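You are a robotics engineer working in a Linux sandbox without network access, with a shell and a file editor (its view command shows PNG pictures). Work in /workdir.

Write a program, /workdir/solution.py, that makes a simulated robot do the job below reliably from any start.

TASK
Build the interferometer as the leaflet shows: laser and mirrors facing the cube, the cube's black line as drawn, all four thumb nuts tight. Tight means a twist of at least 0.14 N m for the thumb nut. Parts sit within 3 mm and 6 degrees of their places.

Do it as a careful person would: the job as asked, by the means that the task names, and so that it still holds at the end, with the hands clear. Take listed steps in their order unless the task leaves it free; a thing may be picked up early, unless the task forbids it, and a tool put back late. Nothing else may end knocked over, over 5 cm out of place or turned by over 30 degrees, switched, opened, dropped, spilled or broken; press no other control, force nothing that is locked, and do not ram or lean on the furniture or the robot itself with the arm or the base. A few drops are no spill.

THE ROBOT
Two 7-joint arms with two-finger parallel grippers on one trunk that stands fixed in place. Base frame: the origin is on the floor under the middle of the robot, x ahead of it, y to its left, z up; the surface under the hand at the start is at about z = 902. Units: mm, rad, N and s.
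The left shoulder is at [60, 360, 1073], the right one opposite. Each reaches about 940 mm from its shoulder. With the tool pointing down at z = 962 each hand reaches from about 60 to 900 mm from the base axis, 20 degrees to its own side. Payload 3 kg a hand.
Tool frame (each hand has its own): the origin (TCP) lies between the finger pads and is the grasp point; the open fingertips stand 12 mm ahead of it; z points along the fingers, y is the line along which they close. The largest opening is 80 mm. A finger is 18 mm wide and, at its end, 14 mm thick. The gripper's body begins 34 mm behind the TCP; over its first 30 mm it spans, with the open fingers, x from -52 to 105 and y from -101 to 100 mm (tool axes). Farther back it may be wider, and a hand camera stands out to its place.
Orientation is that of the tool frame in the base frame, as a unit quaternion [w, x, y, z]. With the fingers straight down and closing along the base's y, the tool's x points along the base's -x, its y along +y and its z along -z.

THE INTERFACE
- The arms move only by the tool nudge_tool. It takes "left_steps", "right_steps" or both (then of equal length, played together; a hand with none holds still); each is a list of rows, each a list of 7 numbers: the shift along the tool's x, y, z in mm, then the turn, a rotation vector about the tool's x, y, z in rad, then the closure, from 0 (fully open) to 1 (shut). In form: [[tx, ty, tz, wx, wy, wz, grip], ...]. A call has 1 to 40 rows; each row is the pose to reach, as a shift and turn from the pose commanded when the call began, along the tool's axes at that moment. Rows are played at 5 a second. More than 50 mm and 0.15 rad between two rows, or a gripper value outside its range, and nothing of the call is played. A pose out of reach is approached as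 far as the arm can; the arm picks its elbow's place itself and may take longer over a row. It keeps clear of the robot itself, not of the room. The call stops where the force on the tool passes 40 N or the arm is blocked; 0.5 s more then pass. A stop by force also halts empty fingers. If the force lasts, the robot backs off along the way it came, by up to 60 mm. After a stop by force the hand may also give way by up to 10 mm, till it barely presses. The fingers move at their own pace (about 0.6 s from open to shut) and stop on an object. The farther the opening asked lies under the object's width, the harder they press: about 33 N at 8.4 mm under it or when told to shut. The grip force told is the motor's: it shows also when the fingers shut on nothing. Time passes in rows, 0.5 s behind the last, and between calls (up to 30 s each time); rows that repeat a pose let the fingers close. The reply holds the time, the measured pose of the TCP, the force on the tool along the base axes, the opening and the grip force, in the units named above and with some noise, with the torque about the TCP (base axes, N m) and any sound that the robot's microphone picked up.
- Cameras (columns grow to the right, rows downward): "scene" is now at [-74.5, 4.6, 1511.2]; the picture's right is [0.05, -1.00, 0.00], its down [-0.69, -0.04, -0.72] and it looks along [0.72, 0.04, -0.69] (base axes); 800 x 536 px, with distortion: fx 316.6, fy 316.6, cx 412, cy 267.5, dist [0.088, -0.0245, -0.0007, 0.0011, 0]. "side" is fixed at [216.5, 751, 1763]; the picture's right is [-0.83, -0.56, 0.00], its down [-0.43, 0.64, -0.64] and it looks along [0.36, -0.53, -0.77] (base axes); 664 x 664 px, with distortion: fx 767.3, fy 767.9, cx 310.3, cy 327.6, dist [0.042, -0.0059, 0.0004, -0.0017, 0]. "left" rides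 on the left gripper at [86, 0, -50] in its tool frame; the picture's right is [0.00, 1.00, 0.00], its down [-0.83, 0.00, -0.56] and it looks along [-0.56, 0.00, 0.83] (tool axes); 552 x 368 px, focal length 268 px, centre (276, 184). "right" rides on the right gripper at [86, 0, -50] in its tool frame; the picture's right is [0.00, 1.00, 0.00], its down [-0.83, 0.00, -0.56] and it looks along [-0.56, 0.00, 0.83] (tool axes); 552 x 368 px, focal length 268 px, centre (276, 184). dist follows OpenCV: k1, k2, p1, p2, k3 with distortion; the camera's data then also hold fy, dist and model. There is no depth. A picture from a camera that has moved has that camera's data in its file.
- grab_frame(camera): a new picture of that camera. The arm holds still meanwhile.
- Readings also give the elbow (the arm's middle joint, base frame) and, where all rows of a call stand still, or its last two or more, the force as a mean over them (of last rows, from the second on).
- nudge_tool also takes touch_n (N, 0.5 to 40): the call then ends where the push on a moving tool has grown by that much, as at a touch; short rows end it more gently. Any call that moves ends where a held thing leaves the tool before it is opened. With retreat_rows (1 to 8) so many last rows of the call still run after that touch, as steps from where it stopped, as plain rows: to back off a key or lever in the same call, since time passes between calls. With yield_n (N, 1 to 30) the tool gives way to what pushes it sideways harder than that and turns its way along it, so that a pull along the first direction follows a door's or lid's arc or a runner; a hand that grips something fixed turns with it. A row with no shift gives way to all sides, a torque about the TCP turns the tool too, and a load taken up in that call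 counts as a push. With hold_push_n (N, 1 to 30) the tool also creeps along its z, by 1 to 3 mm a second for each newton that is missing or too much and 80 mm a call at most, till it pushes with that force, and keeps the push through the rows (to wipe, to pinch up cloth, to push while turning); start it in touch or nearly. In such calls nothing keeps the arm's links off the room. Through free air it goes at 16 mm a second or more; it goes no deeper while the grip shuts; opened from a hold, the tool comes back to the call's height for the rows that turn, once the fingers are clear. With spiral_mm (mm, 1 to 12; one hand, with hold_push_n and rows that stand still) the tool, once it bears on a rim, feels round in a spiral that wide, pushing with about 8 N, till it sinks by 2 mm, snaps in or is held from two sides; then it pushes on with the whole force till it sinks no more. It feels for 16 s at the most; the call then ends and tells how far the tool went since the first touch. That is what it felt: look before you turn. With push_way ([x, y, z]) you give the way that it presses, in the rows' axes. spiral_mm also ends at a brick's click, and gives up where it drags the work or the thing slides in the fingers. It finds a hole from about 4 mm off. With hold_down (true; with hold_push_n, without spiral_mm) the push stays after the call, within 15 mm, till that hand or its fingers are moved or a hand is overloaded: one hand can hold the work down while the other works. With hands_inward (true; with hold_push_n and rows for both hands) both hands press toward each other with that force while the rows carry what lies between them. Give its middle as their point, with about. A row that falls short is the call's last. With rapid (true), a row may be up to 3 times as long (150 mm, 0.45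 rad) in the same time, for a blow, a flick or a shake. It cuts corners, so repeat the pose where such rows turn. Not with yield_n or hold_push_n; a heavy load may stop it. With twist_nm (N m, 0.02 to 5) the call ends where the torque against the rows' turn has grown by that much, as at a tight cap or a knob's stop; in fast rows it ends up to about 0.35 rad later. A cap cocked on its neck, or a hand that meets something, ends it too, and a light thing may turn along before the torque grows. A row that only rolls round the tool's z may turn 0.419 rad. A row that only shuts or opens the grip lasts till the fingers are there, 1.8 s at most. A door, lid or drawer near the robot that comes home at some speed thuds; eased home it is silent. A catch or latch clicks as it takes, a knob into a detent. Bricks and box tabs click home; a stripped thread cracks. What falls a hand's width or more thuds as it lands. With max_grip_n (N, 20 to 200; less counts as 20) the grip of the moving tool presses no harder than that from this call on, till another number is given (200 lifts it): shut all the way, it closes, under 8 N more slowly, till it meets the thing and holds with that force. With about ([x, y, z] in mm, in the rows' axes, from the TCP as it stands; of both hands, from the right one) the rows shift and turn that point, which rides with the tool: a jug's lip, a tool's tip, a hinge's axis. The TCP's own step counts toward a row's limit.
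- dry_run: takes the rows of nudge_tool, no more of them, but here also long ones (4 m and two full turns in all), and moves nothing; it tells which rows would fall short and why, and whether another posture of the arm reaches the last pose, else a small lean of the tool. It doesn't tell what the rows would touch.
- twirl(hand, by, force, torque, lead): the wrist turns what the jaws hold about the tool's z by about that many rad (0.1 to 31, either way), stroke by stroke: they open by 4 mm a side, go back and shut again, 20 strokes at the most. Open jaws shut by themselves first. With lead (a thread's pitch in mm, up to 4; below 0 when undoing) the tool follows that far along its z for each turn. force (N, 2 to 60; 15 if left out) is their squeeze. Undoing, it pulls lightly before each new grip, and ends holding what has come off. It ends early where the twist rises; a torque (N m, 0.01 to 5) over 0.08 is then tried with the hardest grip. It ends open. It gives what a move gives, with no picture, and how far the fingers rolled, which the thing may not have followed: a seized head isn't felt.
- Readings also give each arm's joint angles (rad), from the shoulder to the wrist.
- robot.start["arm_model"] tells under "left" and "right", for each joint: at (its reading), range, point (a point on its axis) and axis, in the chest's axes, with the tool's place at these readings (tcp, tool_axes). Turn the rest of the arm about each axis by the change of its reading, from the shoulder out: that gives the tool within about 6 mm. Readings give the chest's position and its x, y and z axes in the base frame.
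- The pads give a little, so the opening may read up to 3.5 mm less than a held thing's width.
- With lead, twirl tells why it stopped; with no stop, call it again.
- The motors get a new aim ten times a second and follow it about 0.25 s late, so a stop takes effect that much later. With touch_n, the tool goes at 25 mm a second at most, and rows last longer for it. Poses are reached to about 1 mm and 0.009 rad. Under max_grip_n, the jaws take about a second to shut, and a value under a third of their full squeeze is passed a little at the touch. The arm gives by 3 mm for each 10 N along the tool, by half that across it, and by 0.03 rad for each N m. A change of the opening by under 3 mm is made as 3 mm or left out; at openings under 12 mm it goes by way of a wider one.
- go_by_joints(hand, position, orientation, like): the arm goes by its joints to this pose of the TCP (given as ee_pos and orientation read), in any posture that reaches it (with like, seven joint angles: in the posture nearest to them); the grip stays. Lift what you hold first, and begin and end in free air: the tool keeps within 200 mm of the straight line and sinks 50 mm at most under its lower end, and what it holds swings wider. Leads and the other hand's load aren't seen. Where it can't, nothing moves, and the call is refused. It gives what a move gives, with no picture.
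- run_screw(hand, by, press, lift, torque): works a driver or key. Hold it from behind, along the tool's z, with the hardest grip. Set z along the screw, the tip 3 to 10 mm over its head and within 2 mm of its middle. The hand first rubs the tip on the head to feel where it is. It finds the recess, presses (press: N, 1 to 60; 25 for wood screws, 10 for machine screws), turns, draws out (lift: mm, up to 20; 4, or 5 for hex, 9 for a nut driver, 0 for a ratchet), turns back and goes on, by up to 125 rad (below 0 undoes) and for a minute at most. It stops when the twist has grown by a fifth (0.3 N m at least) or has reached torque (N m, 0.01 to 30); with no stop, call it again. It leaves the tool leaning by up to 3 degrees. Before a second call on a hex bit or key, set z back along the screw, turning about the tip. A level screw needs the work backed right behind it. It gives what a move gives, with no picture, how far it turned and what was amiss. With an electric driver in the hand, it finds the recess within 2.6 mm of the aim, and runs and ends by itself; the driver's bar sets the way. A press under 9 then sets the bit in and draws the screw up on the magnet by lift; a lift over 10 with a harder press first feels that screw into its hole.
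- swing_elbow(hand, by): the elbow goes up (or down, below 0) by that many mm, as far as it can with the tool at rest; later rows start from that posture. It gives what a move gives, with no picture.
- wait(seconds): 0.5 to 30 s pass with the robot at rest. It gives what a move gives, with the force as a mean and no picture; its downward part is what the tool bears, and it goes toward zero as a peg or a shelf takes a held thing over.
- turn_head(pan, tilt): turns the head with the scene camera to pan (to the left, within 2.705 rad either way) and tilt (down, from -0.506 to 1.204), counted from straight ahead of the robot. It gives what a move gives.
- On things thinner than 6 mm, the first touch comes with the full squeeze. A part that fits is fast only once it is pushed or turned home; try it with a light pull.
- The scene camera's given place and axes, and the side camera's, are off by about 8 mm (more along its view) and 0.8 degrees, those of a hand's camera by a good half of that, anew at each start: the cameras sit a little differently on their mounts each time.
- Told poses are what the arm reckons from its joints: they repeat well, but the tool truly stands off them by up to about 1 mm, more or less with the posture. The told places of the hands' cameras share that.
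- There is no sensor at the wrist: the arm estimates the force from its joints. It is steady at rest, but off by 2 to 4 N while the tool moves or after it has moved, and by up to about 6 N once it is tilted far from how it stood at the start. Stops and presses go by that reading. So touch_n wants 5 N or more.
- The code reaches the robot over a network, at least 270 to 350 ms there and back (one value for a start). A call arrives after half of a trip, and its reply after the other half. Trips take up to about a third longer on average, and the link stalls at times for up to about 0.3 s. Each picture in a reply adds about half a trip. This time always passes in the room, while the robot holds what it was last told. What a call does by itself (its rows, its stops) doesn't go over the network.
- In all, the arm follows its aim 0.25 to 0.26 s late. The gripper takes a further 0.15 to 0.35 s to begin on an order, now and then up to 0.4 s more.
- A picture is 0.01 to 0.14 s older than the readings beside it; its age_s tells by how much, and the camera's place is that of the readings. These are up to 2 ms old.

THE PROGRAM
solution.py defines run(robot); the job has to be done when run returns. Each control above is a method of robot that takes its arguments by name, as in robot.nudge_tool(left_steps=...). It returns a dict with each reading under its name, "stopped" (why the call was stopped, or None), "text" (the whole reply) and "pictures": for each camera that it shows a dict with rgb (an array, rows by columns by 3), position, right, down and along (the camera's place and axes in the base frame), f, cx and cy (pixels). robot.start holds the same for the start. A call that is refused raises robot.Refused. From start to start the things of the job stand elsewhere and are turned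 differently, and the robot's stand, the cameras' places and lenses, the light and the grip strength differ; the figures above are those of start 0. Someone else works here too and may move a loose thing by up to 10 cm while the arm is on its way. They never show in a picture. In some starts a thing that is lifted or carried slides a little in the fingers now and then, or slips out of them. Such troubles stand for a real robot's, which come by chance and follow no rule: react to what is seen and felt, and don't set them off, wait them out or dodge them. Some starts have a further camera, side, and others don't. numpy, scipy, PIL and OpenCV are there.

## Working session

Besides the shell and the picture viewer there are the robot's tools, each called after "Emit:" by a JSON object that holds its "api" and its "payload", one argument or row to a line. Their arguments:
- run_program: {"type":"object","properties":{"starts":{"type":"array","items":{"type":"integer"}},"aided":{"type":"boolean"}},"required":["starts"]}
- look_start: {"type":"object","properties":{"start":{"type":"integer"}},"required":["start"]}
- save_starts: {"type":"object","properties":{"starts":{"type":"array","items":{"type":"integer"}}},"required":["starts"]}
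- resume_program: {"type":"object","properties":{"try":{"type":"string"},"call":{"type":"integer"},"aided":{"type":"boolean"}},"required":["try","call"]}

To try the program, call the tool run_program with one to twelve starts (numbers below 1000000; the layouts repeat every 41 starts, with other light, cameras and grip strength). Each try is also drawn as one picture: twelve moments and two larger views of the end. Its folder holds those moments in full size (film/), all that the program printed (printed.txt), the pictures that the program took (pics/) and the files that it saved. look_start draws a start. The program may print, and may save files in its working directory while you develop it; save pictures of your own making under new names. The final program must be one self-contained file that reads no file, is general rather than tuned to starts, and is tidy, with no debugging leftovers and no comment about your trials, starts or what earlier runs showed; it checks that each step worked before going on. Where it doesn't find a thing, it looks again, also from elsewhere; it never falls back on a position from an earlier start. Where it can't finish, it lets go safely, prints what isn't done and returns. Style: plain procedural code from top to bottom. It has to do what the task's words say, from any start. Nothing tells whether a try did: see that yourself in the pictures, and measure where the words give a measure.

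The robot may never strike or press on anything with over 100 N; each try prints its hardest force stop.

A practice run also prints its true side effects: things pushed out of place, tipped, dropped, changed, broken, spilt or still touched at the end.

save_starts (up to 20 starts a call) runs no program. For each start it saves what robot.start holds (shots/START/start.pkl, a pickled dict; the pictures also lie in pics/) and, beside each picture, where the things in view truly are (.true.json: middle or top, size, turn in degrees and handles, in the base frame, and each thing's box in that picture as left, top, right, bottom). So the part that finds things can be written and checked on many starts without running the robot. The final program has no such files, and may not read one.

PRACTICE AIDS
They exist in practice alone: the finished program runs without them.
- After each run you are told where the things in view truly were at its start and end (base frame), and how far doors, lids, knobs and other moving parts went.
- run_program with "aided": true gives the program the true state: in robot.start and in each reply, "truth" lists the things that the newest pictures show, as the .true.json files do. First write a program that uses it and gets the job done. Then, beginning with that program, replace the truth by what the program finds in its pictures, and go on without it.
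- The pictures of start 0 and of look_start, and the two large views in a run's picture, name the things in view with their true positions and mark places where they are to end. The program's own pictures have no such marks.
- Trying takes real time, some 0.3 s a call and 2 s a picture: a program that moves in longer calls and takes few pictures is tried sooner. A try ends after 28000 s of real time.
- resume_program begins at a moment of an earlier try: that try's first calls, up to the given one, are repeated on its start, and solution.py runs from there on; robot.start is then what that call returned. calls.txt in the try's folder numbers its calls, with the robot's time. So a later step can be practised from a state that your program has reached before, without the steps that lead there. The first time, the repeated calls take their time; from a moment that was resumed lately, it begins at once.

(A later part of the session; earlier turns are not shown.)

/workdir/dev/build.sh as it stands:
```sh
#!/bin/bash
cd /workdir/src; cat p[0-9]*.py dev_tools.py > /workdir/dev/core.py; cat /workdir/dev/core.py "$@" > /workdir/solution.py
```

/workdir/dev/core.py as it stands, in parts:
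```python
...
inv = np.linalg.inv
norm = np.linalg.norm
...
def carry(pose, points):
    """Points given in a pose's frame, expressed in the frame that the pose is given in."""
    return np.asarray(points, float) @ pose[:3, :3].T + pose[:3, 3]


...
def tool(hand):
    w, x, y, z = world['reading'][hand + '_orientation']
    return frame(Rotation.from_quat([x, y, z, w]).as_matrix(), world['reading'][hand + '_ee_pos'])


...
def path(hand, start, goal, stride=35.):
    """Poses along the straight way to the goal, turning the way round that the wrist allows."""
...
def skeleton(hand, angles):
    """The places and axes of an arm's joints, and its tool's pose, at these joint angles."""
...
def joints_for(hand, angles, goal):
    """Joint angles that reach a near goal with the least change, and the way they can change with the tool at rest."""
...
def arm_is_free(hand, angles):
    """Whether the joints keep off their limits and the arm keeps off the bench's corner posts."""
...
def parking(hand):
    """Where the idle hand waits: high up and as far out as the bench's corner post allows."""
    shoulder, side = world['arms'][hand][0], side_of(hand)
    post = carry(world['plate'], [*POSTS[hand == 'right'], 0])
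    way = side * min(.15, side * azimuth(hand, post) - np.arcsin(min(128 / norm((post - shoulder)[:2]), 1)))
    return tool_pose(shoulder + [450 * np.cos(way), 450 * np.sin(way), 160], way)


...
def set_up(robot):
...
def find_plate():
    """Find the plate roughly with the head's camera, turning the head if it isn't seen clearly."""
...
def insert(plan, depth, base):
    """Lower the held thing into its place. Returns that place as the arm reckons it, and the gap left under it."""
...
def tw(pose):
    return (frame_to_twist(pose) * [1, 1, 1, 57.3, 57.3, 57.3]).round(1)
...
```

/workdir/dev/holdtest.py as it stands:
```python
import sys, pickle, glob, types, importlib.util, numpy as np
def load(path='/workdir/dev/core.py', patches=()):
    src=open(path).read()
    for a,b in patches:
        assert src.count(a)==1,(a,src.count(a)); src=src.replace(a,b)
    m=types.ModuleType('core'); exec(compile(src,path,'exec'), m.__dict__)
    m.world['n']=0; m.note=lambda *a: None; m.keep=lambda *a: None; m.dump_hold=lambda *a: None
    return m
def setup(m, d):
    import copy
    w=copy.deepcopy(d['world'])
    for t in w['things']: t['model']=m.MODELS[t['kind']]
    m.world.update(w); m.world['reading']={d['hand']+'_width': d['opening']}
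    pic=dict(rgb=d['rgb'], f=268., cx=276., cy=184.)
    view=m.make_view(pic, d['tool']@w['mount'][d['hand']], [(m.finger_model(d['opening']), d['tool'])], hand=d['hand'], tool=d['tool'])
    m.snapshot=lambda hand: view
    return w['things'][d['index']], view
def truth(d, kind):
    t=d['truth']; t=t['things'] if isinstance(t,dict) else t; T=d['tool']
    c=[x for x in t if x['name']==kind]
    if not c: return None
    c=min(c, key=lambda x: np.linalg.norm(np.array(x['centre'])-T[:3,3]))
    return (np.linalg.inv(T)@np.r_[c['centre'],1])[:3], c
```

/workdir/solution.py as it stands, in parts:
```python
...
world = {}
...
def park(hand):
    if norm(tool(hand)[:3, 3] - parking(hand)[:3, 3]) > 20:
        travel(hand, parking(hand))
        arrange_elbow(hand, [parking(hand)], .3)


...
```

Emit:
{"api": "run_program", "payload": {
  "starts": [64,92,93,94,95,96,97,98,99,100,101,102],
  "aided": false
}}

```text
start 64: the program ran to its end; ended at 2697 s after 945 calls; force stops 0; side effects: none; picture: runs/037_start64/film.png
truly, at the start (base frame, mm): cell mount middle [567.0, -331.0, 924.0], turned 71.0 degrees; cell mount middle [395.0, -219.0, 922.0], turned 56.0 degrees; mirror cell middle [664.0, -289.0, 933.0], turned -88.0 degrees; mirror cell middle [667.0, -344.0, 933.0], turned -88.0 degrees; lens cell middle [662.0, -234.0, 933.0], turned -88.0 degrees; lens holder middle [698.0, 331.0, 924.0], turned -120.0 degrees; prism table middle [552.0, 496.0, 918.0], turned 118.0 degrees; splitter cube middle [701.0, 452.0, 915.0], turned -93.0 degrees; viewing screen middle [633.0, 252.0, 936.0], turned 159.0 degrees; laser riser middle [480.0, 368.0, 917.0], turned -48.0 degrees; laser head middle [953.0, 409.0, 914.0], turned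 59.0 degrees; clamp bridge middle [781.0, 359.0, 920.0], turned -104.0 degrees; thumb nut middle [430.0, 45.0, 910.0], turned -137.0 degrees; thumb nut middle [683.0, -456.0, 910.0], turned -108.0 degrees; thumb nut middle [498.0, -105.0, 910.0], turned -111.0 degrees; thumb nut middle [745.0, -338.0, 912.0], turned -57.0 degrees
truly, at the end (base frame, mm): cell mount middle [739.0, 13.0, 934.0], turned 0.0 degrees; cell mount middle [635.0, -90.0, 934.0], turned -90.0 degrees; mirror cell middle [634.0, -62.0, 959.0], turned -89.0 degrees; mirror cell middle [710.0, 12.0, 959.0], turned 1.0 degrees; lens cell middle [634.0, 78.0, 959.0], turned -89.0 degrees; lens holder middle [635.0, 78.0, 934.0], turned -90.0 degrees; prism table middle [635.0, 13.0, 928.0], turned 90.0 degrees; splitter cube middle [635.0, 13.0, 952.0], turned -90.0 degrees; viewing screen middle [562.0, 13.0, 946.0], turned 90.0 degrees; laser riser middle [635.0, 160.0, 927.0], turned -90.0 degrees; laser head middle [635.0, 156.0, 952.0], turned -90.0 degrees; clamp bridge middle [636.0, 160.0, 956.0], turned -90.0 degrees; thumb nut middle [762.0, 13.0, 932.0], turned -91.0 degrees; thumb nut middle [612.0, 160.0, 985.0], turned -167.0 degrees; thumb nut middle [635.0, -114.0, 932.0], turned -86.0 degrees; thumb nut middle [659.0, 160.0, 985.0], turned -153.0 degrees
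Trouble: the cell mount does not go into its place.
Trouble: the cell mount is not where it should be.
Trouble: the thumb nut is not where it should be.
The interferometer is built.

start 92: the program ran to its end; ended at 2372 s after 833 calls; force stops 0; side effects: none; picture: runs/037_start92/film.png
truly, at the start (base frame, mm): cell mount middle [419.0, -491.0, 922.0], turned 14.0 degrees; cell mount middle [361.0, -342.0, 922.0], turned 110.0 degrees; mirror cell middle [693.0, -361.0, 933.0], turned -96.0 degrees; mirror cell middle [687.0, -416.0, 933.0], turned -96.0 degrees; lens cell middle [699.0, -306.0, 933.0], turned -96.0 degrees; lens holder middle [500.0, 378.0, 924.0], turned 69.0 degrees; prism table middle [827.0, 256.0, 916.0], turned 176.0 degrees; splitter cube middle [524.0, 191.0, 915.0], turned 167.0 degrees; viewing screen middle [895.0, 336.0, 934.0], turned -3.0 degrees; laser riser middle [599.0, 263.0, 917.0], turned 101.0 degrees; laser head middle [351.0, 267.0, 914.0], turned -51.0 degrees; clamp bridge middle [664.0, 356.0, 920.0], turned -102.0 degrees; thumb nut middle [562.0, -270.0, 912.0], turned 27.0 degrees; thumb nut middle [600.0, -493.0, 910.0], turned -36.0 degrees; thumb nut middle [624.0, -251.0, 912.0], turned -48.0 degrees; thumb nut middle [669.0, -497.0, 910.0], turned 57.0 degrees
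truly, at the end (base frame, mm): cell mount middle [688.0, -37.0, 934.0], turned 1.0 degrees; cell mount middle [585.0, -140.0, 934.0], turned -90.0 degrees; mirror cell middle [585.0, -112.0, 959.0], turned -90.0 degrees; mirror cell middle [659.0, -38.0, 959.0], turned 1.0 degrees; lens cell middle [586.0, 28.0, 959.0], turned -90.0 degrees; lens holder middle [585.0, 28.0, 934.0], turned 90.0 degrees; prism table middle [585.0, -37.0, 928.0], turned 90.0 degrees; splitter cube middle [585.0, -38.0, 952.0], turned -90.0 degrees; viewing screen middle [512.0, -37.0, 946.0], turned 90.0 degrees; laser riser middle [585.0, 110.0, 927.0], turned 90.0 degrees; laser head middle [585.0, 106.0, 952.0], turned -90.0 degrees; clamp bridge middle [585.0, 110.0, 956.0], turned -91.0 degrees; thumb nut middle [712.0, -37.0, 932.0], turned -26.0 degrees; thumb nut middle [562.0, 110.0, 985.0], turned -92.0 degrees; thumb nut middle [585.0, -164.0, 932.0], turned -110.0 degrees; thumb nut middle [608.0, 110.0, 985.0], turned 32.0 degrees
The interferometer is built.

start 93: the program ran to its end; ended at 2498 s after 855 calls; force stops 0; side effects: none; picture: runs/037_start93/film.png
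truly, at the start (base frame, mm): cell mount middle [545.0, -323.0, 924.0], turned 118.0 degrees; cell mount middle [444.0, -342.0, 924.0], turned -103.0 degrees; mirror cell middle [668.0, -267.0, 933.0], turned -79.0 degrees; mirror cell middle [678.0, -321.0, 933.0], turned -79.0 degrees; lens cell middle [658.0, -213.0, 933.0], turned -79.0 degrees; lens holder middle [515.0, 543.0, 922.0], turned -101.0 degrees; prism table middle [525.0, 266.0, 918.0], turned -177.0 degrees; splitter cube middle [444.0, 224.0, 913.0], turned -156.0 degrees; viewing screen middle [361.0, 339.0, 934.0], turned 174.0 degrees; laser riser middle [539.0, 416.0, 917.0], turned 121.0 degrees; laser head middle [687.0, 333.0, 916.0], turned 1.0 degrees; clamp bridge middle [597.0, 294.0, 920.0], turned -125.0 degrees; thumb nut middle [625.0, -391.0, 912.0], turned 102.0 degrees; thumb nut middle [421.0, -95.0, 910.0], turned 65.0 degrees; thumb nut middle [810.0, -205.0, 910.0], turned 65.0 degrees; thumb nut middle [558.0, -198.0, 912.0], turned 136.0 degrees
truly, at the end (base frame, mm): cell mount middle [585.0, -91.0, 934.0], turned -90.0 degrees; cell mount middle [688.0, 12.0, 934.0], turned 0.0 degrees; mirror cell middle [584.0, -62.0, 959.0], turned -90.0 degrees; mirror cell middle [660.0, 12.0, 959.0], turned 1.0 degrees; lens cell middle [584.0, 78.0, 959.0], turned -90.0 degrees; lens holder middle [585.0, 78.0, 934.0], turned -90.0 degrees; prism table middle [585.0, 12.0, 928.0], turned -90.0 degrees; splitter cube middle [585.0, 12.0, 952.0], turned -90.0 degrees; viewing screen middle [512.0, 12.0, 946.0], turned -90.0 degrees; laser riser middle [586.0, 160.0, 927.0], turned 90.0 degrees; laser head middle [586.0, 155.0, 952.0], turned -90.0 degrees; clamp bridge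 middle [585.0, 160.0, 956.0], turned -90.0 degrees; thumb nut middle [609.0, 160.0, 985.0], turned 106.0 degrees; thumb nut middle [712.0, 13.0, 932.0], turned -28.0 degrees; thumb nut middle [562.0, 160.0, 985.0], turned -84.0 degrees; thumb nut middle [585.0, -114.0, 932.0], turned 148.0 degrees
Trouble: the prism table slipped out of the fingers.
Trouble: the viewing screen is not where it should be.
The interferometer is built.

start 94: the program ran to its end; ended at 2661 s after 966 calls; force stops 0; side effects: none; picture: runs/037_start94/film.png
truly, at the start (base frame, mm): cell mount middle [545.0, -374.0, 924.0], turned -31.0 degrees; cell mount middle [421.0, -533.0, 924.0], turned 162.0 degrees; mirror cell middle [647.0, -448.0, 933.0], turned -95.0 degrees; mirror cell middle [643.0, -503.0, 933.0], turned -95.0 degrees; lens cell middle [652.0, -393.0, 933.0], turned -95.0 degrees; lens holder middle [610.0, 160.0, 924.0], turned -105.0 degrees; prism table middle [336.0, 41.0, 916.0], turned 128.0 degrees; splitter cube middle [699.0, 213.0, 915.0], turned -44.0 degrees; viewing screen middle [365.0, 182.0, 934.0], turned 102.0 degrees; laser riser middle [811.0, 366.0, 915.0], turned -110.0 degrees; laser head middle [625.0, 257.0, 916.0], turned -72.0 degrees; clamp bridge middle [917.0, 204.0, 918.0], turned 63.0 degrees; thumb nut middle [416.0, -106.0, 910.0], turned -56.0 degrees; thumb nut middle [379.0, -325.0, 910.0], turned -128.0 degrees; thumb nut middle [624.0, -310.0, 912.0], turned -18.0 degrees; thumb nut middle [545.0, -449.0, 912.0], turned 108.0 degrees
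truly, at the end (base frame, mm): cell mount middle [585.0, -241.0, 934.0], turned -90.0 degrees; cell mount middle [688.0, -137.0, 934.0], turned -1.0 degrees; mirror cell middle [585.0, -212.0, 959.0], turned -90.0 degrees; mirror cell middle [660.0, -136.0, 959.0], turned -1.0 degrees; lens cell middle [586.0, -72.0, 959.0], turned -90.0 degrees; lens holder middle [585.0, -72.0, 934.0], turned -90.0 degrees; prism table middle [585.0, -137.0, 928.0], turned 90.0 degrees; splitter cube middle [585.0, -138.0, 952.0], turned -90.0 degrees; viewing screen middle [512.0, -138.0, 946.0], turned 90.0 degrees; laser riser middle [585.0, 10.0, 927.0], turned -90.0 degrees; laser head middle [585.0, 6.0, 952.0], turned -90.0 degrees; clamp bridge middle [585.0, 10.0, 956.0], turned -90.0 degrees; thumb nut middle [585.0, -264.0, 932.0], turned -103.0 degrees; thumb nut middle [562.0, 10.0, 985.0], turned -137.0 degrees; thumb nut middle [609.0, 10.0, 985.0], turned -58.0 degrees; thumb nut middle [712.0, -137.0, 932.0], turned 80.0 degrees
Trouble: the cell mount slipped out of the fingers.
Trouble: the splitter cube slipped out of the fingers.
Trouble: the thumb nut slipped out of the fingers.
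The interferometer is built.

start 95: the program ran to its end; ended at 2388 s after 850 calls; force stops 0; side effects: none; picture: runs/037_start95/film.png
truly, at the start (base frame, mm): cell mount middle [391.0, 172.0, 922.0], turned 121.0 degrees; cell mount middle [839.0, -340.0, 922.0], turned -24.0 degrees; mirror cell middle [680.0, -223.0, 933.0], turned -71.0 degrees; mirror cell middle [697.0, -275.0, 933.0], turned -71.0 degrees; lens cell middle [662.0, -171.0, 933.0], turned -71.0 degrees; lens holder middle [663.0, 373.0, 924.0], turned -16.0 degrees; prism table middle [523.0, 415.0, 918.0], turned 88.0 degrees; splitter cube middle [509.0, 284.0, 915.0], turned 12.0 degrees; viewing screen middle [608.0, 340.0, 936.0], turned -77.0 degrees; laser riser middle [624.0, 471.0, 917.0], turned 128.0 degrees; laser head middle [829.0, 465.0, 914.0], turned 59.0 degrees; clamp bridge middle [489.0, 517.0, 920.0], turned -95.0 degrees; thumb nut middle [532.0, -157.0, 912.0], turned -110.0 degrees; thumb nut middle [611.0, -372.0, 910.0], turned -8.0 degrees; thumb nut middle [365.0, -9.0, 910.0], turned -79.0 degrees; thumb nut middle [346.0, -237.0, 910.0], turned 99.0 degrees
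truly, at the end (base frame, mm): cell mount middle [688.0, 62.0, 934.0], turned 0.0 degrees; cell mount middle [585.0, -41.0, 934.0], turned -90.0 degrees; mirror cell middle [585.0, -12.0, 959.0], turned -89.0 degrees; mirror cell middle [659.0, 62.0, 959.0], turned 0.0 degrees; lens cell middle [584.0, 128.0, 959.0], turned -91.0 degrees; lens holder middle [585.0, 128.0, 934.0], turned -91.0 degrees; prism table middle [585.0, 62.0, 928.0], turned 90.0 degrees; splitter cube middle [585.0, 62.0, 952.0], turned -90.0 degrees; viewing screen middle [512.0, 63.0, 946.0], turned -90.0 degrees; laser riser middle [585.0, 210.0, 927.0], turned 90.0 degrees; laser head middle [585.0, 206.0, 952.0], turned -89.0 degrees; clamp bridge middle [585.0, 210.0, 956.0], turned -90.0 degrees; thumb nut middle [609.0, 210.0, 985.0], turned -132.0 degrees; thumb nut middle [585.0, -64.0, 932.0], turned -8.0 degrees; thumb nut middle [712.0, 63.0, 932.0], turned -34.0 degrees; thumb nut middle [562.0, 210.0, 985.0], turned -72.0 degrees
Trouble: the cell mount is not where it should be.
The interferometer is built.

start 96: the program ran to its end; ended at 2456 s after 854 calls; force stops 0; side effects: none; picture: runs/037_start96/film.png
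truly, at the start (base frame, mm): cell mount middle [636.0, -353.0, 924.0], turned 174.0 degrees; cell mount middle [494.0, -412.0, 922.0], turned 138.0 degrees; mirror cell middle [808.0, -366.0, 933.0], turned -89.0 degrees; mirror cell middle [809.0, -421.0, 933.0], turned -89.0 degrees; lens cell middle [806.0, -311.0, 933.0], turned -89.0 degrees; lens holder middle [512.0, -181.0, 922.0], turned -52.0 degrees; prism table middle [435.0, 136.0, 916.0], turned -42.0 degrees; splitter cube middle [557.0, 396.0, 914.0], turned 165.0 degrees; viewing screen middle [612.0, 190.0, 936.0], turned 51.0 degrees; laser riser middle [715.0, 276.0, 917.0], turned -66.0 degrees; laser head middle [745.0, 429.0, 914.0], turned -89.0 degrees; clamp bridge middle [814.0, 250.0, 920.0], turned 71.0 degrees; thumb nut middle [706.0, -300.0, 912.0], turned 112.0 degrees; thumb nut middle [722.0, -488.0, 912.0], turned 98.0 degrees; thumb nut middle [919.0, -307.0, 910.0], turned -163.0 degrees; thumb nut middle [690.0, -439.0, 912.0], turned -18.0 degrees
truly, at the end (base frame, mm): cell mount middle [788.0, -87.0, 934.0], turned 0.0 degrees; cell mount middle [685.0, -191.0, 934.0], turned -90.0 degrees; mirror cell middle [685.0, -162.0, 959.0], turned -90.0 degrees; mirror cell middle [760.0, -87.0, 959.0], turned 0.0 degrees; lens cell middle [685.0, -22.0, 959.0], turned -90.0 degrees; lens holder middle [685.0, -22.0, 934.0], turned -90.0 degrees; prism table middle [685.0, -87.0, 928.0], turned -90.0 degrees; splitter cube middle [685.0, -88.0, 952.0], turned 90.0 degrees; viewing screen middle [612.0, -87.0, 946.0], turned 90.0 degrees; laser riser middle [685.0, 60.0, 927.0], turned -90.0 degrees; laser head middle [685.0, 56.0, 952.0], turned -91.0 degrees; clamp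 bridge middle [685.0, 60.0, 956.0], turned 90.0 degrees; thumb nut middle [812.0, -87.0, 932.0], turned 90.0 degrees; thumb nut middle [708.0, 60.0, 985.0], turned 93.0 degrees; thumb nut middle [661.0, 60.0, 985.0], turned 99.0 degrees; thumb nut middle [685.0, -214.0, 932.0], turned 1.0 degrees
The interferometer is built.

start 97: the program ran to its end; ended at 2288 s after 777 calls; force stops 0; side effects: none; picture: runs/037_start97/film.png
truly, at the start (base frame, mm): cell mount middle [883.0, -341.0, 922.0], turned 61.0 degrees; cell mount middle [548.0, -352.0, 924.0], turned 61.0 degrees; mirror cell middle [661.0, -333.0, 933.0], turned -91.0 degrees; mirror cell middle [659.0, -388.0, 933.0], turned -91.0 degrees; lens cell middle [662.0, -278.0, 933.0], turned -91.0 degrees; lens holder middle [435.0, -48.0, 922.0], turned 170.0 degrees; prism table middle [362.0, 207.0, 916.0], turned -128.0 degrees; splitter cube middle [640.0, 492.0, 913.0], turned 130.0 degrees; viewing screen middle [510.0, 215.0, 936.0], turned -168.0 degrees; laser riser middle [670.0, 309.0, 917.0], turned -63.0 degrees; laser head middle [627.0, 189.0, 916.0], turned -150.0 degrees; clamp bridge middle [576.0, 293.0, 920.0], turned -92.0 degrees; thumb nut middle [449.0, 73.0, 910.0], turned -64.0 degrees; thumb nut middle [375.0, -78.0, 910.0], turned 56.0 degrees; thumb nut middle [341.0, -224.0, 910.0], turned 152.0 degrees; thumb nut middle [795.0, -265.0, 910.0], turned 145.0 degrees
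truly, at the end (base frame, mm): cell mount middle [585.0, -140.0, 934.0], turned -90.0 degrees; cell mount middle [688.0, -38.0, 934.0], turned 0.0 degrees; mirror cell middle [585.0, -112.0, 959.0], turned -90.0 degrees; mirror cell middle [660.0, -38.0, 959.0], turned 0.0 degrees; lens cell middle [585.0, 28.0, 959.0], turned -90.0 degrees; lens holder middle [585.0, 28.0, 934.0], turned 90.0 degrees; prism table middle [585.0, -37.0, 928.0], turned 89.0 degrees; splitter cube middle [585.0, -38.0, 952.0], turned 89.0 degrees; viewing screen middle [512.0, -37.0, 946.0], turned 90.0 degrees; laser riser middle [584.0, 110.0, 927.0], turned -90.0 degrees; laser head middle [584.0, 106.0, 952.0], turned -90.0 degrees; clamp bridge middle [585.0, 110.0, 956.0], turned -91.0 degrees; thumb nut middle [585.0, -164.0, 932.0], turned -111.0 degrees; thumb nut middle [712.0, -37.0, 932.0], turned 3.0 degrees; thumb nut middle [609.0, 110.0, 985.0], turned -172.0 degrees; thumb nut middle [562.0, 110.0, 985.0], turned 105.0 degrees
Trouble: the thumb nut is not where it should be.
The interferometer is built.

start 98: the program ran to its end; ended at 2307 s after 822 calls; force stops 0; side effects: none; picture: runs/037_start98/film.png
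truly, at the start (base frame, mm): cell mount middle [425.0, -236.0, 922.0], turned -100.0 degrees; cell mount middle [593.0, -407.0, 924.0], turned 55.0 degrees; mirror cell middle [774.0, -386.0, 933.0], turned -82.0 degrees; mirror cell middle [782.0, -440.0, 933.0], turned -82.0 degrees; lens cell middle [766.0, -332.0, 933.0], turned -82.0 degrees; lens holder middle [940.0, 394.0, 922.0], turned 40.0 degrees; prism table middle [913.0, 299.0, 916.0], turned 19.0 degrees; splitter cube middle [606.0, 160.0, 915.0], turned 12.0 degrees; viewing screen middle [669.0, 318.0, 936.0], turned 48.0 degrees; laser riser middle [816.0, 278.0, 917.0], turned -105.0 degrees; laser head middle [691.0, 221.0, 916.0], turned -77.0 degrees; clamp bridge middle [501.0, 250.0, 918.0], turned -18.0 degrees; thumb nut middle [605.0, -282.0, 912.0], turned 145.0 degrees; thumb nut middle [502.0, -143.0, 910.0], turned 65.0 degrees; thumb nut middle [490.0, -225.0, 910.0], turned 117.0 degrees; thumb nut middle [441.0, -462.0, 910.0], turned 64.0 degrees
truly, at the end (base frame, mm): cell mount middle [684.0, -190.0, 934.0], turned -90.0 degrees; cell mount middle [788.0, -87.0, 934.0], turned 0.0 degrees; mirror cell middle [685.0, -162.0, 959.0], turned -90.0 degrees; mirror cell middle [760.0, -87.0, 959.0], turned 0.0 degrees; lens cell middle [685.0, -23.0, 959.0], turned -90.0 degrees; lens holder middle [685.0, -22.0, 934.0], turned 90.0 degrees; prism table middle [685.0, -87.0, 928.0], turned 90.0 degrees; splitter cube middle [686.0, -87.0, 952.0], turned -90.0 degrees; viewing screen middle [612.0, -87.0, 946.0], turned 90.0 degrees; laser riser middle [685.0, 60.0, 927.0], turned 90.0 degrees; laser head middle [685.0, 56.0, 952.0], turned -90.0 degrees; clamp bridge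 middle [684.0, 60.0, 956.0], turned -90.0 degrees; thumb nut middle [685.0, -214.0, 932.0], turned 113.0 degrees; thumb nut middle [709.0, 60.0, 985.0], turned 43.0 degrees; thumb nut middle [812.0, -87.0, 932.0], turned 14.0 degrees; thumb nut middle [662.0, 60.0, 985.0], turned 44.0 degrees
The interferometer is built.

start 99: the program ran to its end; ended at 2269 s after 803 calls; force stops 0; side effects: none; picture: runs/037_start99/film.png
truly, at the start (base frame, mm): cell mount middle [417.0, -45.0, 922.0], turned 5.0 degrees; cell mount middle [391.0, -295.0, 922.0], turned 84.0 degrees; mirror cell middle [639.0, -251.0, 933.0], turned -104.0 degrees; mirror cell middle [626.0, -304.0, 933.0], turned -104.0 degrees; lens cell middle [653.0, -198.0, 933.0], turned -104.0 degrees; lens holder middle [393.0, 128.0, 922.0], turned -86.0 degrees; prism table middle [454.0, 402.0, 918.0], turned -99.0 degrees; splitter cube middle [612.0, 324.0, 915.0], turned 178.0 degrees; viewing screen middle [574.0, 551.0, 936.0], turned -120.0 degrees; laser riser middle [757.0, 429.0, 917.0], turned -136.0 degrees; laser head middle [555.0, 413.0, 916.0], turned 41.0 degrees; clamp bridge middle [474.0, 475.0, 920.0], turned 26.0 degrees; thumb nut middle [419.0, 174.0, 910.0], turned -178.0 degrees; thumb nut middle [666.0, -99.0, 910.0], turned -8.0 degrees; thumb nut middle [800.0, -350.0, 910.0], turned -147.0 degrees; thumb nut middle [509.0, -203.0, 912.0], turned -86.0 degrees
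truly, at the end (base frame, mm): cell mount middle [688.0, 63.0, 934.0], turned 0.0 degrees; cell mount middle [585.0, -40.0, 934.0], turned -90.0 degrees; mirror cell middle [585.0, -12.0, 959.0], turned -90.0 degrees; mirror cell middle [660.0, 62.0, 959.0], turned 0.0 degrees; lens cell middle [585.0, 128.0, 959.0], turned -90.0 degrees; lens holder middle [585.0, 128.0, 934.0], turned -90.0 degrees; prism table middle [585.0, 63.0, 928.0], turned 90.0 degrees; splitter cube middle [585.0, 62.0, 952.0], turned -90.0 degrees; viewing screen middle [512.0, 63.0, 946.0], turned 90.0 degrees; laser riser middle [585.0, 210.0, 927.0], turned 90.0 degrees; laser head middle [585.0, 206.0, 952.0], turned -90.0 degrees; clamp bridge middle [585.0, 210.0, 956.0], turned -90.0 degrees; thumb nut middle [712.0, 63.0, 932.0], turned -129.0 degrees; thumb nut middle [608.0, 210.0, 985.0], turned -15.0 degrees; thumb nut middle [561.0, 210.0, 985.0], turned 176.0 degrees; thumb nut middle [585.0, -64.0, 932.0], turned -119.0 degrees
Trouble: the laser head is not where it should be.
The interferometer is built.

start 100: the program ran to its end; ended at 2340 s after 851 calls; force stops 0; side effects: none; picture: runs/037_start100/film.png
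truly, at the start (base frame, mm): cell mount middle [732.0, -406.0, 924.0], turned 70.0 degrees; cell mount middle [471.0, -213.0, 922.0], turned 167.0 degrees; mirror cell middle [810.0, -337.0, 933.0], turned -90.0 degrees; mirror cell middle [810.0, -392.0, 933.0], turned -90.0 degrees; lens cell middle [810.0, -282.0, 933.0], turned -90.0 degrees; lens holder middle [625.0, 501.0, 922.0], turned 56.0 degrees; prism table middle [517.0, 346.0, 916.0], turned 133.0 degrees; splitter cube middle [727.0, 239.0, 915.0], turned -149.0 degrees; viewing screen middle [469.0, 124.0, 934.0], turned 153.0 degrees; laser riser middle [654.0, 321.0, 917.0], turned -88.0 degrees; laser head middle [950.0, 319.0, 914.0], turned 152.0 degrees; clamp bridge middle [857.0, 270.0, 920.0], turned -115.0 degrees; thumb nut middle [636.0, -249.0, 912.0], turned 48.0 degrees; thumb nut middle [718.0, -256.0, 912.0], turned 132.0 degrees; thumb nut middle [609.0, -412.0, 912.0], turned 71.0 degrees; thumb nut middle [660.0, -367.0, 912.0], turned -84.0 degrees
truly, at the end (base frame, mm): cell mount middle [684.0, -140.0, 934.0], turned -90.0 degrees; cell mount middle [788.0, -37.0, 934.0], turned 0.0 degrees; mirror cell middle [685.0, -111.0, 959.0], turned -90.0 degrees; mirror cell middle [760.0, -38.0, 959.0], turned 0.0 degrees; lens cell middle [684.0, 28.0, 959.0], turned -90.0 degrees; lens holder middle [685.0, 28.0, 934.0], turned -90.0 degrees; prism table middle [685.0, -37.0, 928.0], turned 90.0 degrees; splitter cube middle [685.0, -38.0, 952.0], turned -90.0 degrees; viewing screen middle [612.0, -37.0, 946.0], turned 90.0 degrees; laser riser middle [685.0, 110.0, 927.0], turned -90.0 degrees; laser head middle [685.0, 106.0, 952.0], turned -90.0 degrees; clamp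 bridge middle [684.0, 110.0, 956.0], turned 90.0 degrees; thumb nut middle [812.0, -37.0, 932.0], turned -35.0 degrees; thumb nut middle [661.0, 110.0, 985.0], turned 43.0 degrees; thumb nut middle [685.0, -164.0, 932.0], turned 59.0 degrees; thumb nut middle [708.0, 110.0, 985.0], turned -136.0 degrees
Trouble: the cell mount is not where it should be.
The interferometer is built.

start 101: the program ran to its end; ended at 74 s after 33 calls; force stops 0; side effects: none; picture: runs/037_start101/film.png
truly, at the start (base frame, mm): cell mount middle [397.0, 34.0, 922.0], turned -40.0 degrees; cell mount middle [593.0, -227.0, 924.0], turned 63.0 degrees; mirror cell middle [692.0, -265.0, 933.0], turned -91.0 degrees; mirror cell middle [691.0, -320.0, 933.0], turned -91.0 degrees; lens cell middle [693.0, -210.0, 933.0], turned -91.0 degrees; lens holder middle [805.0, 355.0, 922.0], turned -28.0 degrees; prism table middle [597.0, 383.0, 918.0], turned 37.0 degrees; splitter cube middle [897.0, 448.0, 913.0], turned -144.0 degrees; viewing screen middle [367.0, 416.0, 934.0], turned -165.0 degrees; laser riser middle [565.0, 507.0, 917.0], turned -168.0 degrees; laser head middle [660.0, 469.0, 916.0], turned 40.0 degrees; clamp bridge middle [518.0, 393.0, 920.0], turned 101.0 degrees; thumb nut middle [357.0, -289.0, 910.0], turned 10.0 degrees; thumb nut middle [524.0, -197.0, 912.0], turned -21.0 degrees; thumb nut middle [440.0, -52.0, 910.0], turned 65.0 degrees; thumb nut middle [617.0, -132.0, 912.0], turned 21.0 degrees
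truly, at the end (base frame, mm): cell mount middle [397.0, 34.0, 922.0], turned -40.0 degrees; cell mount middle [593.0, -227.0, 924.0], turned 63.0 degrees; mirror cell middle [692.0, -265.0, 933.0], turned -91.0 degrees; mirror cell middle [691.0, -320.0, 933.0], turned -91.0 degrees; lens cell middle [693.0, -210.0, 933.0], turned -91.0 degrees; lens holder middle [805.0, 355.0, 922.0], turned -28.0 degrees; prism table middle [597.0, 383.0, 918.0], turned 37.0 degrees; splitter cube middle [897.0, 448.0, 913.0], turned -144.0 degrees; viewing screen middle [367.0, 416.0, 934.0], turned -165.0 degrees; laser riser middle [565.0, 507.0, 917.0], turned -168.0 degrees; laser head middle [660.0, 469.0, 916.0], turned 40.0 degrees; clamp bridge middle [518.0, 393.0, 920.0], turned 101.0 degrees; thumb nut middle [357.0, -289.0, 910.0], turned 10.0 degrees; thumb nut middle [524.0, -197.0, 912.0], turned -21.0 degrees; thumb nut middle [440.0, -52.0, 910.0], turned 65.0 degrees; thumb nut middle [617.0, -132.0, 912.0], turned 21.0 degrees
oom for the arm).
Trouble: the right hand did not arrive (no room for the arm).
Trouble: the right hand did not arrive (no room for the arm).
Trouble: the right hand did not arrive (no room for the arm).
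Trouble: the right hand did not arrive (no room for the arm).
Trouble: the right hand did not arrive (no room for the arm).
Trouble: the right hand did not arrive (no room for the arm).
Trouble: the right hand did not arrive (no room for the arm).
Trouble: the right hand did not arrive (no room for the arm).
Trouble: the right hand did not arrive (no room for the arm).
Trouble: the right hand did not arrive (no room for the arm).
Trouble: the right hand did not arrive (no room for the arm).
Trouble: the right hand did not arrive (no room for the arm).
Trouble: the right hand did not arrive (no room for the arm).
Trouble: the right hand did not arrive (no room for the arm).
Trouble: the right hand did not arrive (no room for the arm).
Trouble: the right hand did not arrive (no room for the arm).
Trouble: the right hand did not arrive (no room for the arm).
Trouble: the right hand did not arrive (no room for the arm).
Trouble: the right hand did not arrive (no room for the arm).
Trouble: the right hand did not arrive (no room for the arm).
Trouble: the right hand did not arrive (no room for the arm).
Trouble: the right hand did not arrive (no room for the arm).
Trouble: the right hand did not arrive (no room for the arm).
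Trouble: the right hand did not arrive (no room for the arm).
Trouble: the right hand did not arrive (no room for the arm).
Trouble: the right hand did not arrive (no room for the arm).
Trouble: the right hand did not arrive (no room for the arm).
Trouble: the right hand did not arrive (no room for the arm).
Not done: step 1, the cell mount, is not in its place; step 2, the cell mount, is not in its place; step 3, the thumb nut, is not in its place; step 4, the thumb nut, is not in its place; step 5, the mirror cell, is not in its place; step 6, the mirror cell, is not in its place; step 7, the prism table, is not in its place; step 8, the splitter cube, is not in its place; step 9, the laser riser, is not in its place; step 10, the laser head, is not in its place; step 11, the clamp bridge, is not in its place; step 12, the thumb nut, is not in its place; step 13, the thumb nut, is not in its place; step 14, the lens holder, is not in its place; step 15, the lens cell, is not in its place; step 16, the viewing screen, is not in its place.

start 102: the program ran to its end; ended at 2347 s after 820 calls; force stops 0; side effects: none; picture: runs/037_start102/film.png
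truly, at the start (base frame, mm): cell mount middle [648.0, -283.0, 924.0], turned 124.0 degrees; cell mount middle [405.0, -134.0, 922.0], turned 75.0 degrees; mirror cell middle [739.0, -364.0, 933.0], turned -91.0 degrees; mirror cell middle [739.0, -419.0, 933.0], turned -91.0 degrees; lens cell middle [740.0, -309.0, 933.0], turned -91.0 degrees; lens holder middle [738.0, 278.0, 924.0], turned 123.0 degrees; prism table middle [482.0, 263.0, 916.0], turned 0.0 degrees; splitter cube middle [423.0, 74.0, 913.0], turned -103.0 degrees; viewing screen middle [378.0, 334.0, 934.0], turned -172.0 degrees; laser riser middle [685.0, 379.0, 917.0], turned -34.0 degrees; laser head middle [603.0, 263.0, 916.0], turned 2.0 degrees; clamp bridge middle [849.0, 303.0, 918.0], turned 102.0 degrees; thumb nut middle [720.0, -200.0, 910.0], turned 127.0 degrees; thumb nut middle [401.0, -427.0, 910.0], turned 126.0 degrees; thumb nut middle [480.0, -360.0, 910.0], turned 138.0 degrees; thumb nut middle [616.0, -199.0, 911.0], turned -42.0 degrees
truly, at the end (base frame, mm): cell mount middle [636.0, -140.0, 934.0], turned -90.0 degrees; cell mount middle [739.0, -37.0, 934.0], turned 0.0 degrees; mirror cell middle [635.0, -112.0, 959.0], turned -89.0 degrees; mirror cell middle [710.0, -37.0, 959.0], turned 0.0 degrees; lens cell middle [635.0, 28.0, 959.0], turned -90.0 degrees; lens holder middle [635.0, 28.0, 934.0], turned 90.0 degrees; prism table middle [635.0, -37.0, 928.0], turned -90.0 degrees; splitter cube middle [636.0, -37.0, 952.0], turned -90.0 degrees; viewing screen middle [562.0, -37.0, 946.0], turned 90.0 degrees; laser riser middle [635.0, 110.0, 927.0], turned -90.0 degrees; laser head middle [635.0, 106.0, 952.0], turned -90.0 degrees; clamp bridge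 middle [635.0, 110.0, 956.0], turned 90.0 degrees; thumb nut middle [659.0, 110.0, 985.0], turned 72.0 degrees; thumb nut middle [635.0, -164.0, 932.0], turned 136.0 degrees; thumb nut middle [762.0, -37.0, 932.0], turned 94.0 degrees; thumb nut middle [611.0, 110.0, 985.0], turned -112.0 degrees
Trouble: the cell mount slipped out of the fingers.
Trouble: the laser head slipped out of the fingers.
The interferometer is built.
```

```bash
cd /workdir/runs/037_start101; ls; head -20 log.txt; cat calls.txt | cut -c1-260; head -5 printed.txt
```

```text
calls.txt
film
film.png
log.txt
pics
printed.txt
solution.py
scene 0.86
TROUBLE (): the right hand did not arrive (no room for the arm) 1 [-100.   163.1  307.9] [  23.5 -345.9  273.7]
scene 0.86
TROUBLE (): the right hand did not arrive (no room for the arm) 2 [-100.   163.1  307.9] [  23.5 -345.9  273.6]
scene 0.86
TROUBLE (): the right hand did not arrive (no room for the arm) 3 [-100.   163.1  307.9] [  23.5 -345.9  273.6]
scene 0.86
TROUBLE (): the right hand did not arrive (no room for the arm) 4 [-100.   163.1  307.9] [  23.5 -345.9  273.6]
scene 0.86
TROUBLE (): the right hand did not arrive (no room for the arm) 5 [-100.   163.1  307.9] [  23.5 -345.9  273.6]
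scene 0.86
TROUBLE (): the right hand did not arrive (no room for the arm) 6 [-100.   163.1  307.9] [  23.5 -345.9  273.6]
scene 0.86
TROUBLE (): the right hand did not arrive (no room for the arm) 7 [-100.   163.1  307.9] [  23.5 -345.9  273.6]
scene 0.86
TROUBLE (): the right hand did not arrive (no room for the arm) 8 [-100.   163.1  307.9] [  23.5 -345.9  273.6]
scene 0.86
TROUBLE (): the right hand did not arrive (no room for the arm) 9 [-100.   163.1  307.9] [  23.5 -345.9  273.6]
scene 0.86
TROUBLE (): the right hand did not arrive (no room for the arm) 10 [-100.   163.1  307.9] [  23.5 -345.9  273.6]
1 2.1 s go_by_joints
2 4.3 s go_by_joints
3 6.6 s go_by_joints
4 8.8 s go_by_joints
5 11.0 s go_by_joints
6 13.2 s go_by_joints
7 15.4 s go_by_joints
8 17.6 s go_by_joints
9 19.9 s go_by_joints
10 22.0 s go_by_joints
11 24.3 s go_by_joints
12 26.6 s go_by_joints
13 28.9 s go_by_joints
14 31.3 s go_by_joints
15 33.5 s go_by_joints
16 35.8 s go_by_joints
17 38.1 s go_by_joints
18 40.3 s go_by_joints
19 42.5 s go_by_joints
20 44.7 s go_by_joints
21 46.9 s go_by_joints
22 49.1 s go_by_joints
23 51.3 s go_by_joints
24 53.4 s go_by_joints
25 55.6 s go_by_joints
26 57.9 s go_by_joints
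27 60.2 s go_by_joints
28 62.5 s go_by_joints
29 64.8 s go_by_joints
30 67.1 s go_by_joints
31 69.8 s nudge_tool
32 71.6 s go_by_joints
33 73.6 s nudge_tool
Trouble: the right hand did not arrive (no room for the arm).
Trouble: the right hand did not arrive (no room for the arm).
Trouble: the right hand did not arrive (no room for the arm).
Trouble: the right hand did not arrive (no room for the arm).
Trouble: the right hand did not arrive (no room for the arm).
```

View /workdir/runs/037_start101/film.png

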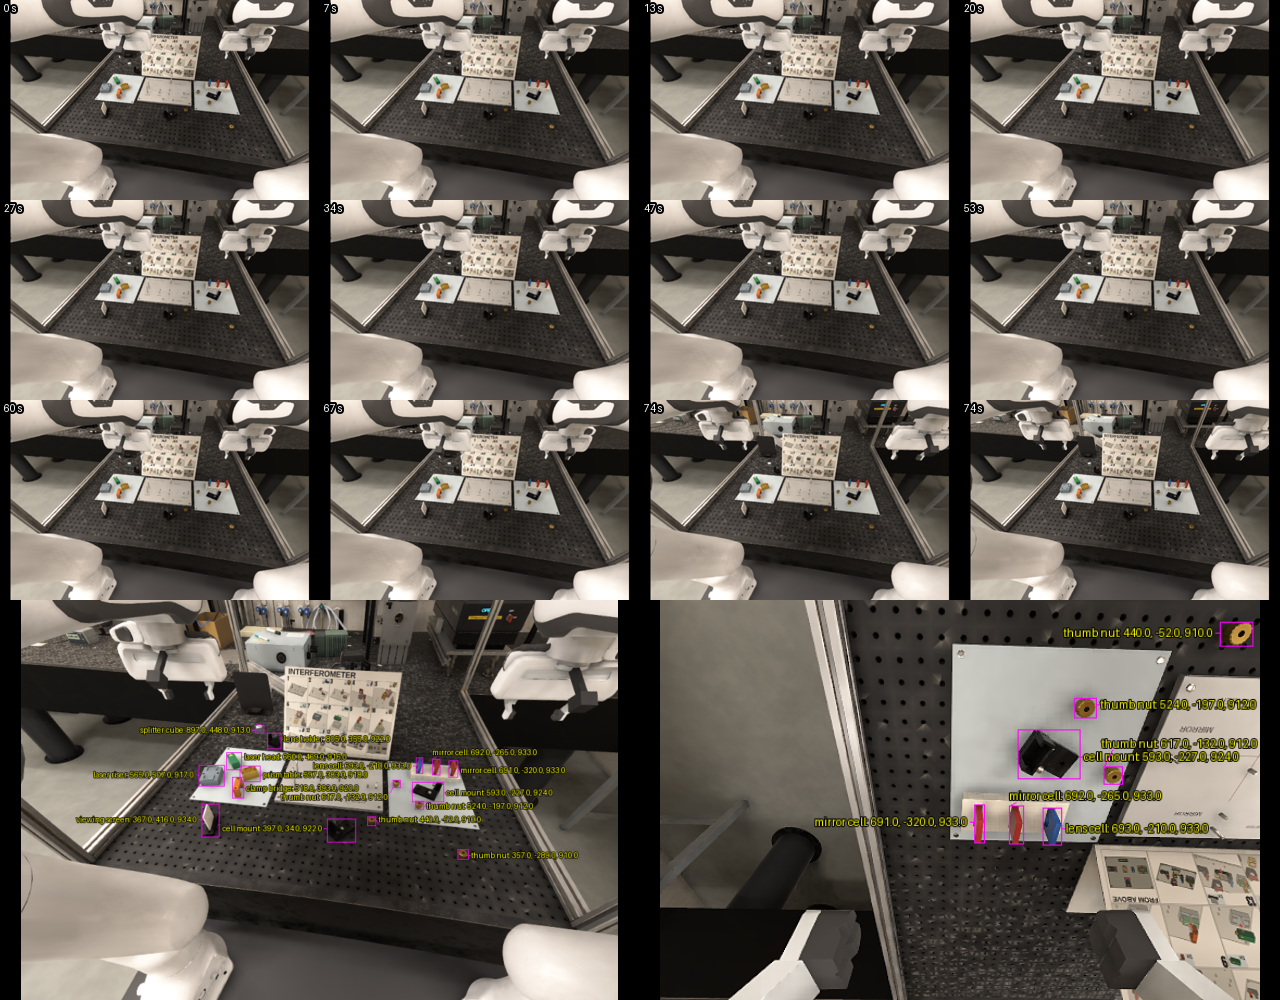

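Emit:
{"api": "save_starts", "payload": {
  "starts": [101]
}}

```text
shots/101: start.pkl, pics/000_scene.true.json, pics/000_right.true.json, pics/000_left.true.json, pics/000_side.true.json
```

```bash
cd /workdir; ls shots | tr '\n' ' '; ls dev; ls runs/037_start101/pics runs/037_start101/film
```

```text
0 1 10 101 11 12 13 14 15 16 17 18 19 2 20 21 22 23 24 25 26 27 28 29 3 4 5 6 7 8 9 base.py
build.sh
cal.py
cal0.pkl
cal0.py
core.py
data.py
edit.py
fake.py
final.sh
g0.py
gaps.py
geo.py
guess.pkl
holdtest.py
lg.sh
lint.py
meas.py
mk.py
mont.py
pins.py
replay.py
shape.py
stats.py
t1.py
t10.py
t11.py
t12.py
t13.py
t14.py
t15.py
t16.py
t17.py
t18.py
t19.py
t2.py
t24.py
t25.py
t26.py
t27.py
t28.py
t3.py
t30.py
t31.py
t32.py
t33.py
t4.py
t5.py
t6.py
t7.py
t8.py
t9.py
truth.py
runs/037_start101/film:
00_0s.png
01_7s.png
02_13s.png
03_20s.png
04_27s.png
05_34s.png
06_47s.png
07_53s.png
08_60s.png
09_67s.png
10_74s.png
11_74s.png

runs/037_start101/pics:
000_left.json
000_left.png
000_right.json
000_right.png
000_scene.json
000_scene.png
000_side.json
000_side.png
```

```bash
cd /tmp/w; cat /workdir/dev/fake.py | head -80; cat > a1.py <<'E'
import sys; sys.path.insert(0,'/workdir/dev')
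from holdtest import *
np.set_printoptions(precision=2, suppress=True, linewidth=200)
m=load()
class R:
    class Refused(Exception): pass
r=R(); r.start=pickle.load(open('/workdir/shots/101/start.pkl','rb'))
m.set_up(r); m.find_plate()
W=m.world
print('plate',m.tw(W['plate']))
print('posts',m.carry(W['plate'],[(*p,0) for p in m.POSTS]))
def gaps(hand,angles):
    places, axes, _ = m.skeleton(hand, angles)
    shoulder, elbow, wrist = places[0], places[3], places[5]
    spine = [(shoulder + places[2]) / 2, places[2], elbow + 55 * axes[3], elbow - 55 * axes[3]]
    spine += list(np.linspace(elbow, wrist, 7))
    g = np.maximum(abs(m.carry(m.inv(W['plate']), spine)[:, None, :2] - m.POSTS) - m.POST_RADIUS, 0)
    return np.linalg.norm(g,axis=2).min(1)
for hand in m.HANDS:
    a=np.array(W['reading'][hand+'_joint angles']); print(hand,a,m.arm_is_free(hand,a),gaps(hand,a)); print('tool',m.tw(m.tool(hand)),'park',m.tw(m.parking(hand)), W['arms'][hand])
    for p in m.path(hand,m.tool(hand),m.parking(hand)):
        a=m.joints_for(hand,a,p)[0]; print('   ',p[:3,3],a,m.arm_is_free(hand,a),gaps(hand,a).min())
E
python3 a1.py
```

```text
"""kinematic stand-in for planner tests"""
from data import *
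import core
class Fake:
    class Refused(Exception): pass
    def __init__(s,n):
        s.start=pickle.load(open(f'/workdir/shots/{n}/start.pkl','rb')); s.calls=0; s.joints=0
        s.q={h:np.array(s.start[h+'_joint angles']) for h in HANDS}; s.w={h:80. for h in HANDS}; s.bad=0; s.z=[]
    def read(s):
        r={'stopped':None,'text':''}
        for h in HANDS:
            T=skeleton(h,s.q[h])[2]; x,y,z,w=Rotation.from_matrix(T[:3,:3]).as_quat()
            r.update({h+'_ee_pos':T[:3,3],h+'_orientation':[w,x,y,z],h+'_width':s.w[h],h+'_joint angles':s.q[h].copy()})
        return r
    def nudge_tool(s,**a):
        s.calls+=1
        for h in HANDS:
            if h+'_steps' in a:
                base=tool(h); prev=np.zeros(6)
                for row in a[h+'_steps']:
                    row=np.array(row); assert norm(row[:3]-prev[:3])<=50 and Rotation.from_matrix(turn(row[3:6])@turn(prev[3:6]).T).magnitude()<=.15; prev=row
                    s.q[h]=joints_for(h,s.q[h],base@twist_to_frame(row[:6]))[0]; s.w[h]=80*(1-row[6]); s.z.append((base@twist_to_frame(row[:6]))[2,3]); s.bad+=not arm_is_free(h,s.q[h])
        return s.read()
    def go_by_joints(s,hand,position,orientation,like):
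        s.joints+=1; s.q[hand]=np.array(like); return s.read()
def prepare(n):
    r=Fake(n); set_up(r); T=truth(n)
    world['plate']=upright(*PL[n],912); world['leaflet']=world['plate']@BEHIND_PLATE
    for kind,*_ in STEPS:
        world['things'].append({'kind':kind,'model':MODELS[kind],'slot':None,'tight':False,'in rack':False}); forget(world['things'][-1],world['plate'][:3,3])
    for k,X,tilt in true_things(n):
        m=missing(k)
        if m: m[0]['pose']=X
        if k=='lens cell': world['rack']=X@upright(55,0,-4)
    return r
G=pickle.load(open('/workdir/dev/guess.pkl','rb'))
PL={n:(585+50*round((g[0,3]-585)/50),-37+50*round((g[1,3]+37)/50)) for n,g in G.items()}
PL={n:(min(x,685),y) for n,(x,y) in PL.items()}
import os
for n in PL:
    if os.path.exists(f'/tmp/plate{n}.pkl'): PL[n]=pickle.load(open(f'/tmp/plate{n}.pkl','rb'))
plate [572.  76. 912.   0.   0.   0.]
posts [[ 194.  686.  912.]
 [ 194. -484.  912.]]
left [ 0.12 -0.41  0.13  2.11  0.05  1.44  0.24] True [351.27 381.66 304.22 410.42 357.04 346.67 348.42 361.61 380.68 409.12 445.38]
tool [ 472.   239.1 1219.9    0.   180.     0. ] park [ 504.9  427.1 1233.    13.5 -179.5   -0. ] (array([  60. ,  359.9, 1073. ]), np.float64(-0.7854000000000001), 2.86234)
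    [ 477.49  270.44 1222.08] [ 0.09 -0.42  0.09  2.11  0.04  1.45  0.2 ] True 303.84846528722164
    [ 482.98  301.78 1224.27] [ 0.07 -0.42  0.06  2.11  0.02  1.45  0.17] True 303.0861723709813
    [ 488.47  333.12 1226.45] [ 0.04 -0.41  0.02  2.09  0.01  1.46  0.13] True 301.5756221343907
    [ 493.96  364.46 1228.63] [ 0.02 -0.39 -0.02  2.08 -0.01  1.46  0.1 ] True 299.163603530082
    [ 499.46  395.81 1230.82] [-0.01 -0.37 -0.06  2.05 -0.02  1.46  0.06] True 291.5991041723535
    [ 504.95  427.15 1233.  ] [-0.03 -0.34 -0.1   2.02 -0.03  1.47  0.03] True 277.5330901397157
right [ 0.1  -0.07  0.06  1.85  0.01  1.36  0.16] False [165.47 172.79 184.41  79.53 130.92 128.93 144.94 182.51 232.77 289.18 348.77]
tool [ 595.5 -269.9 1185.7    0.   180.     0. ] park [ 509.8 -346.1 1233.     2.8 -180.    -0. ] (array([  60. , -360.1, 1073. ]), np.float64(0.7854000000000001), 2.86234)
    [ 574.07 -288.96 1197.53] [ 0.09 -0.14  0.04  1.9   0.01  1.38  0.12] True 93.39669653524327
    [ 552.64 -308.02 1209.35] [ 0.08 -0.21  0.03  1.95  0.01  1.4   0.09] True 111.4640073508522
    [ 531.21 -327.07 1221.17] [ 0.06 -0.28  0.01  1.99  0.    1.43  0.05] True 115.88705961781744
    [ 509.78 -346.13 1233.  ] [ 0.05 -0.34 -0.02  2.02 -0.01  1.47  0.  ] True 109.69311692421131
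```

```bash
cd /workdir; cat > /tmp/w/tail_a.py <<'E'


def run(robot):
    set_up(robot); find_plate()
    real = robot.go_by_joints
    def spy(**a):
        r = real(**a)
        print('like', np.array(a['like']).round(3).tolist(), 'got', r['right_joint angles'], r['right_elbow'], r['stopped'])
        return r
    class Wrap:
        Refused = robot.Refused
        def __getattr__(s, n): return spy if n == 'go_by_joints' else getattr(robot, n)
    world['robot'] = Wrap()
    print(robot.start['right_joint angles'], robot.start['right_elbow'])
    for k in range(4):
        try: park('right')
        except RuntimeError as e: print(e)
E
dev/build.sh /tmp/w/tail_a.py; tail -5 solution.py
```

```text
    world['robot'] = Wrap()
    print(robot.start['right_joint angles'], robot.start['right_elbow'])
    for k in range(4):
        try: park('right')
        except RuntimeError as e: print(e)
```

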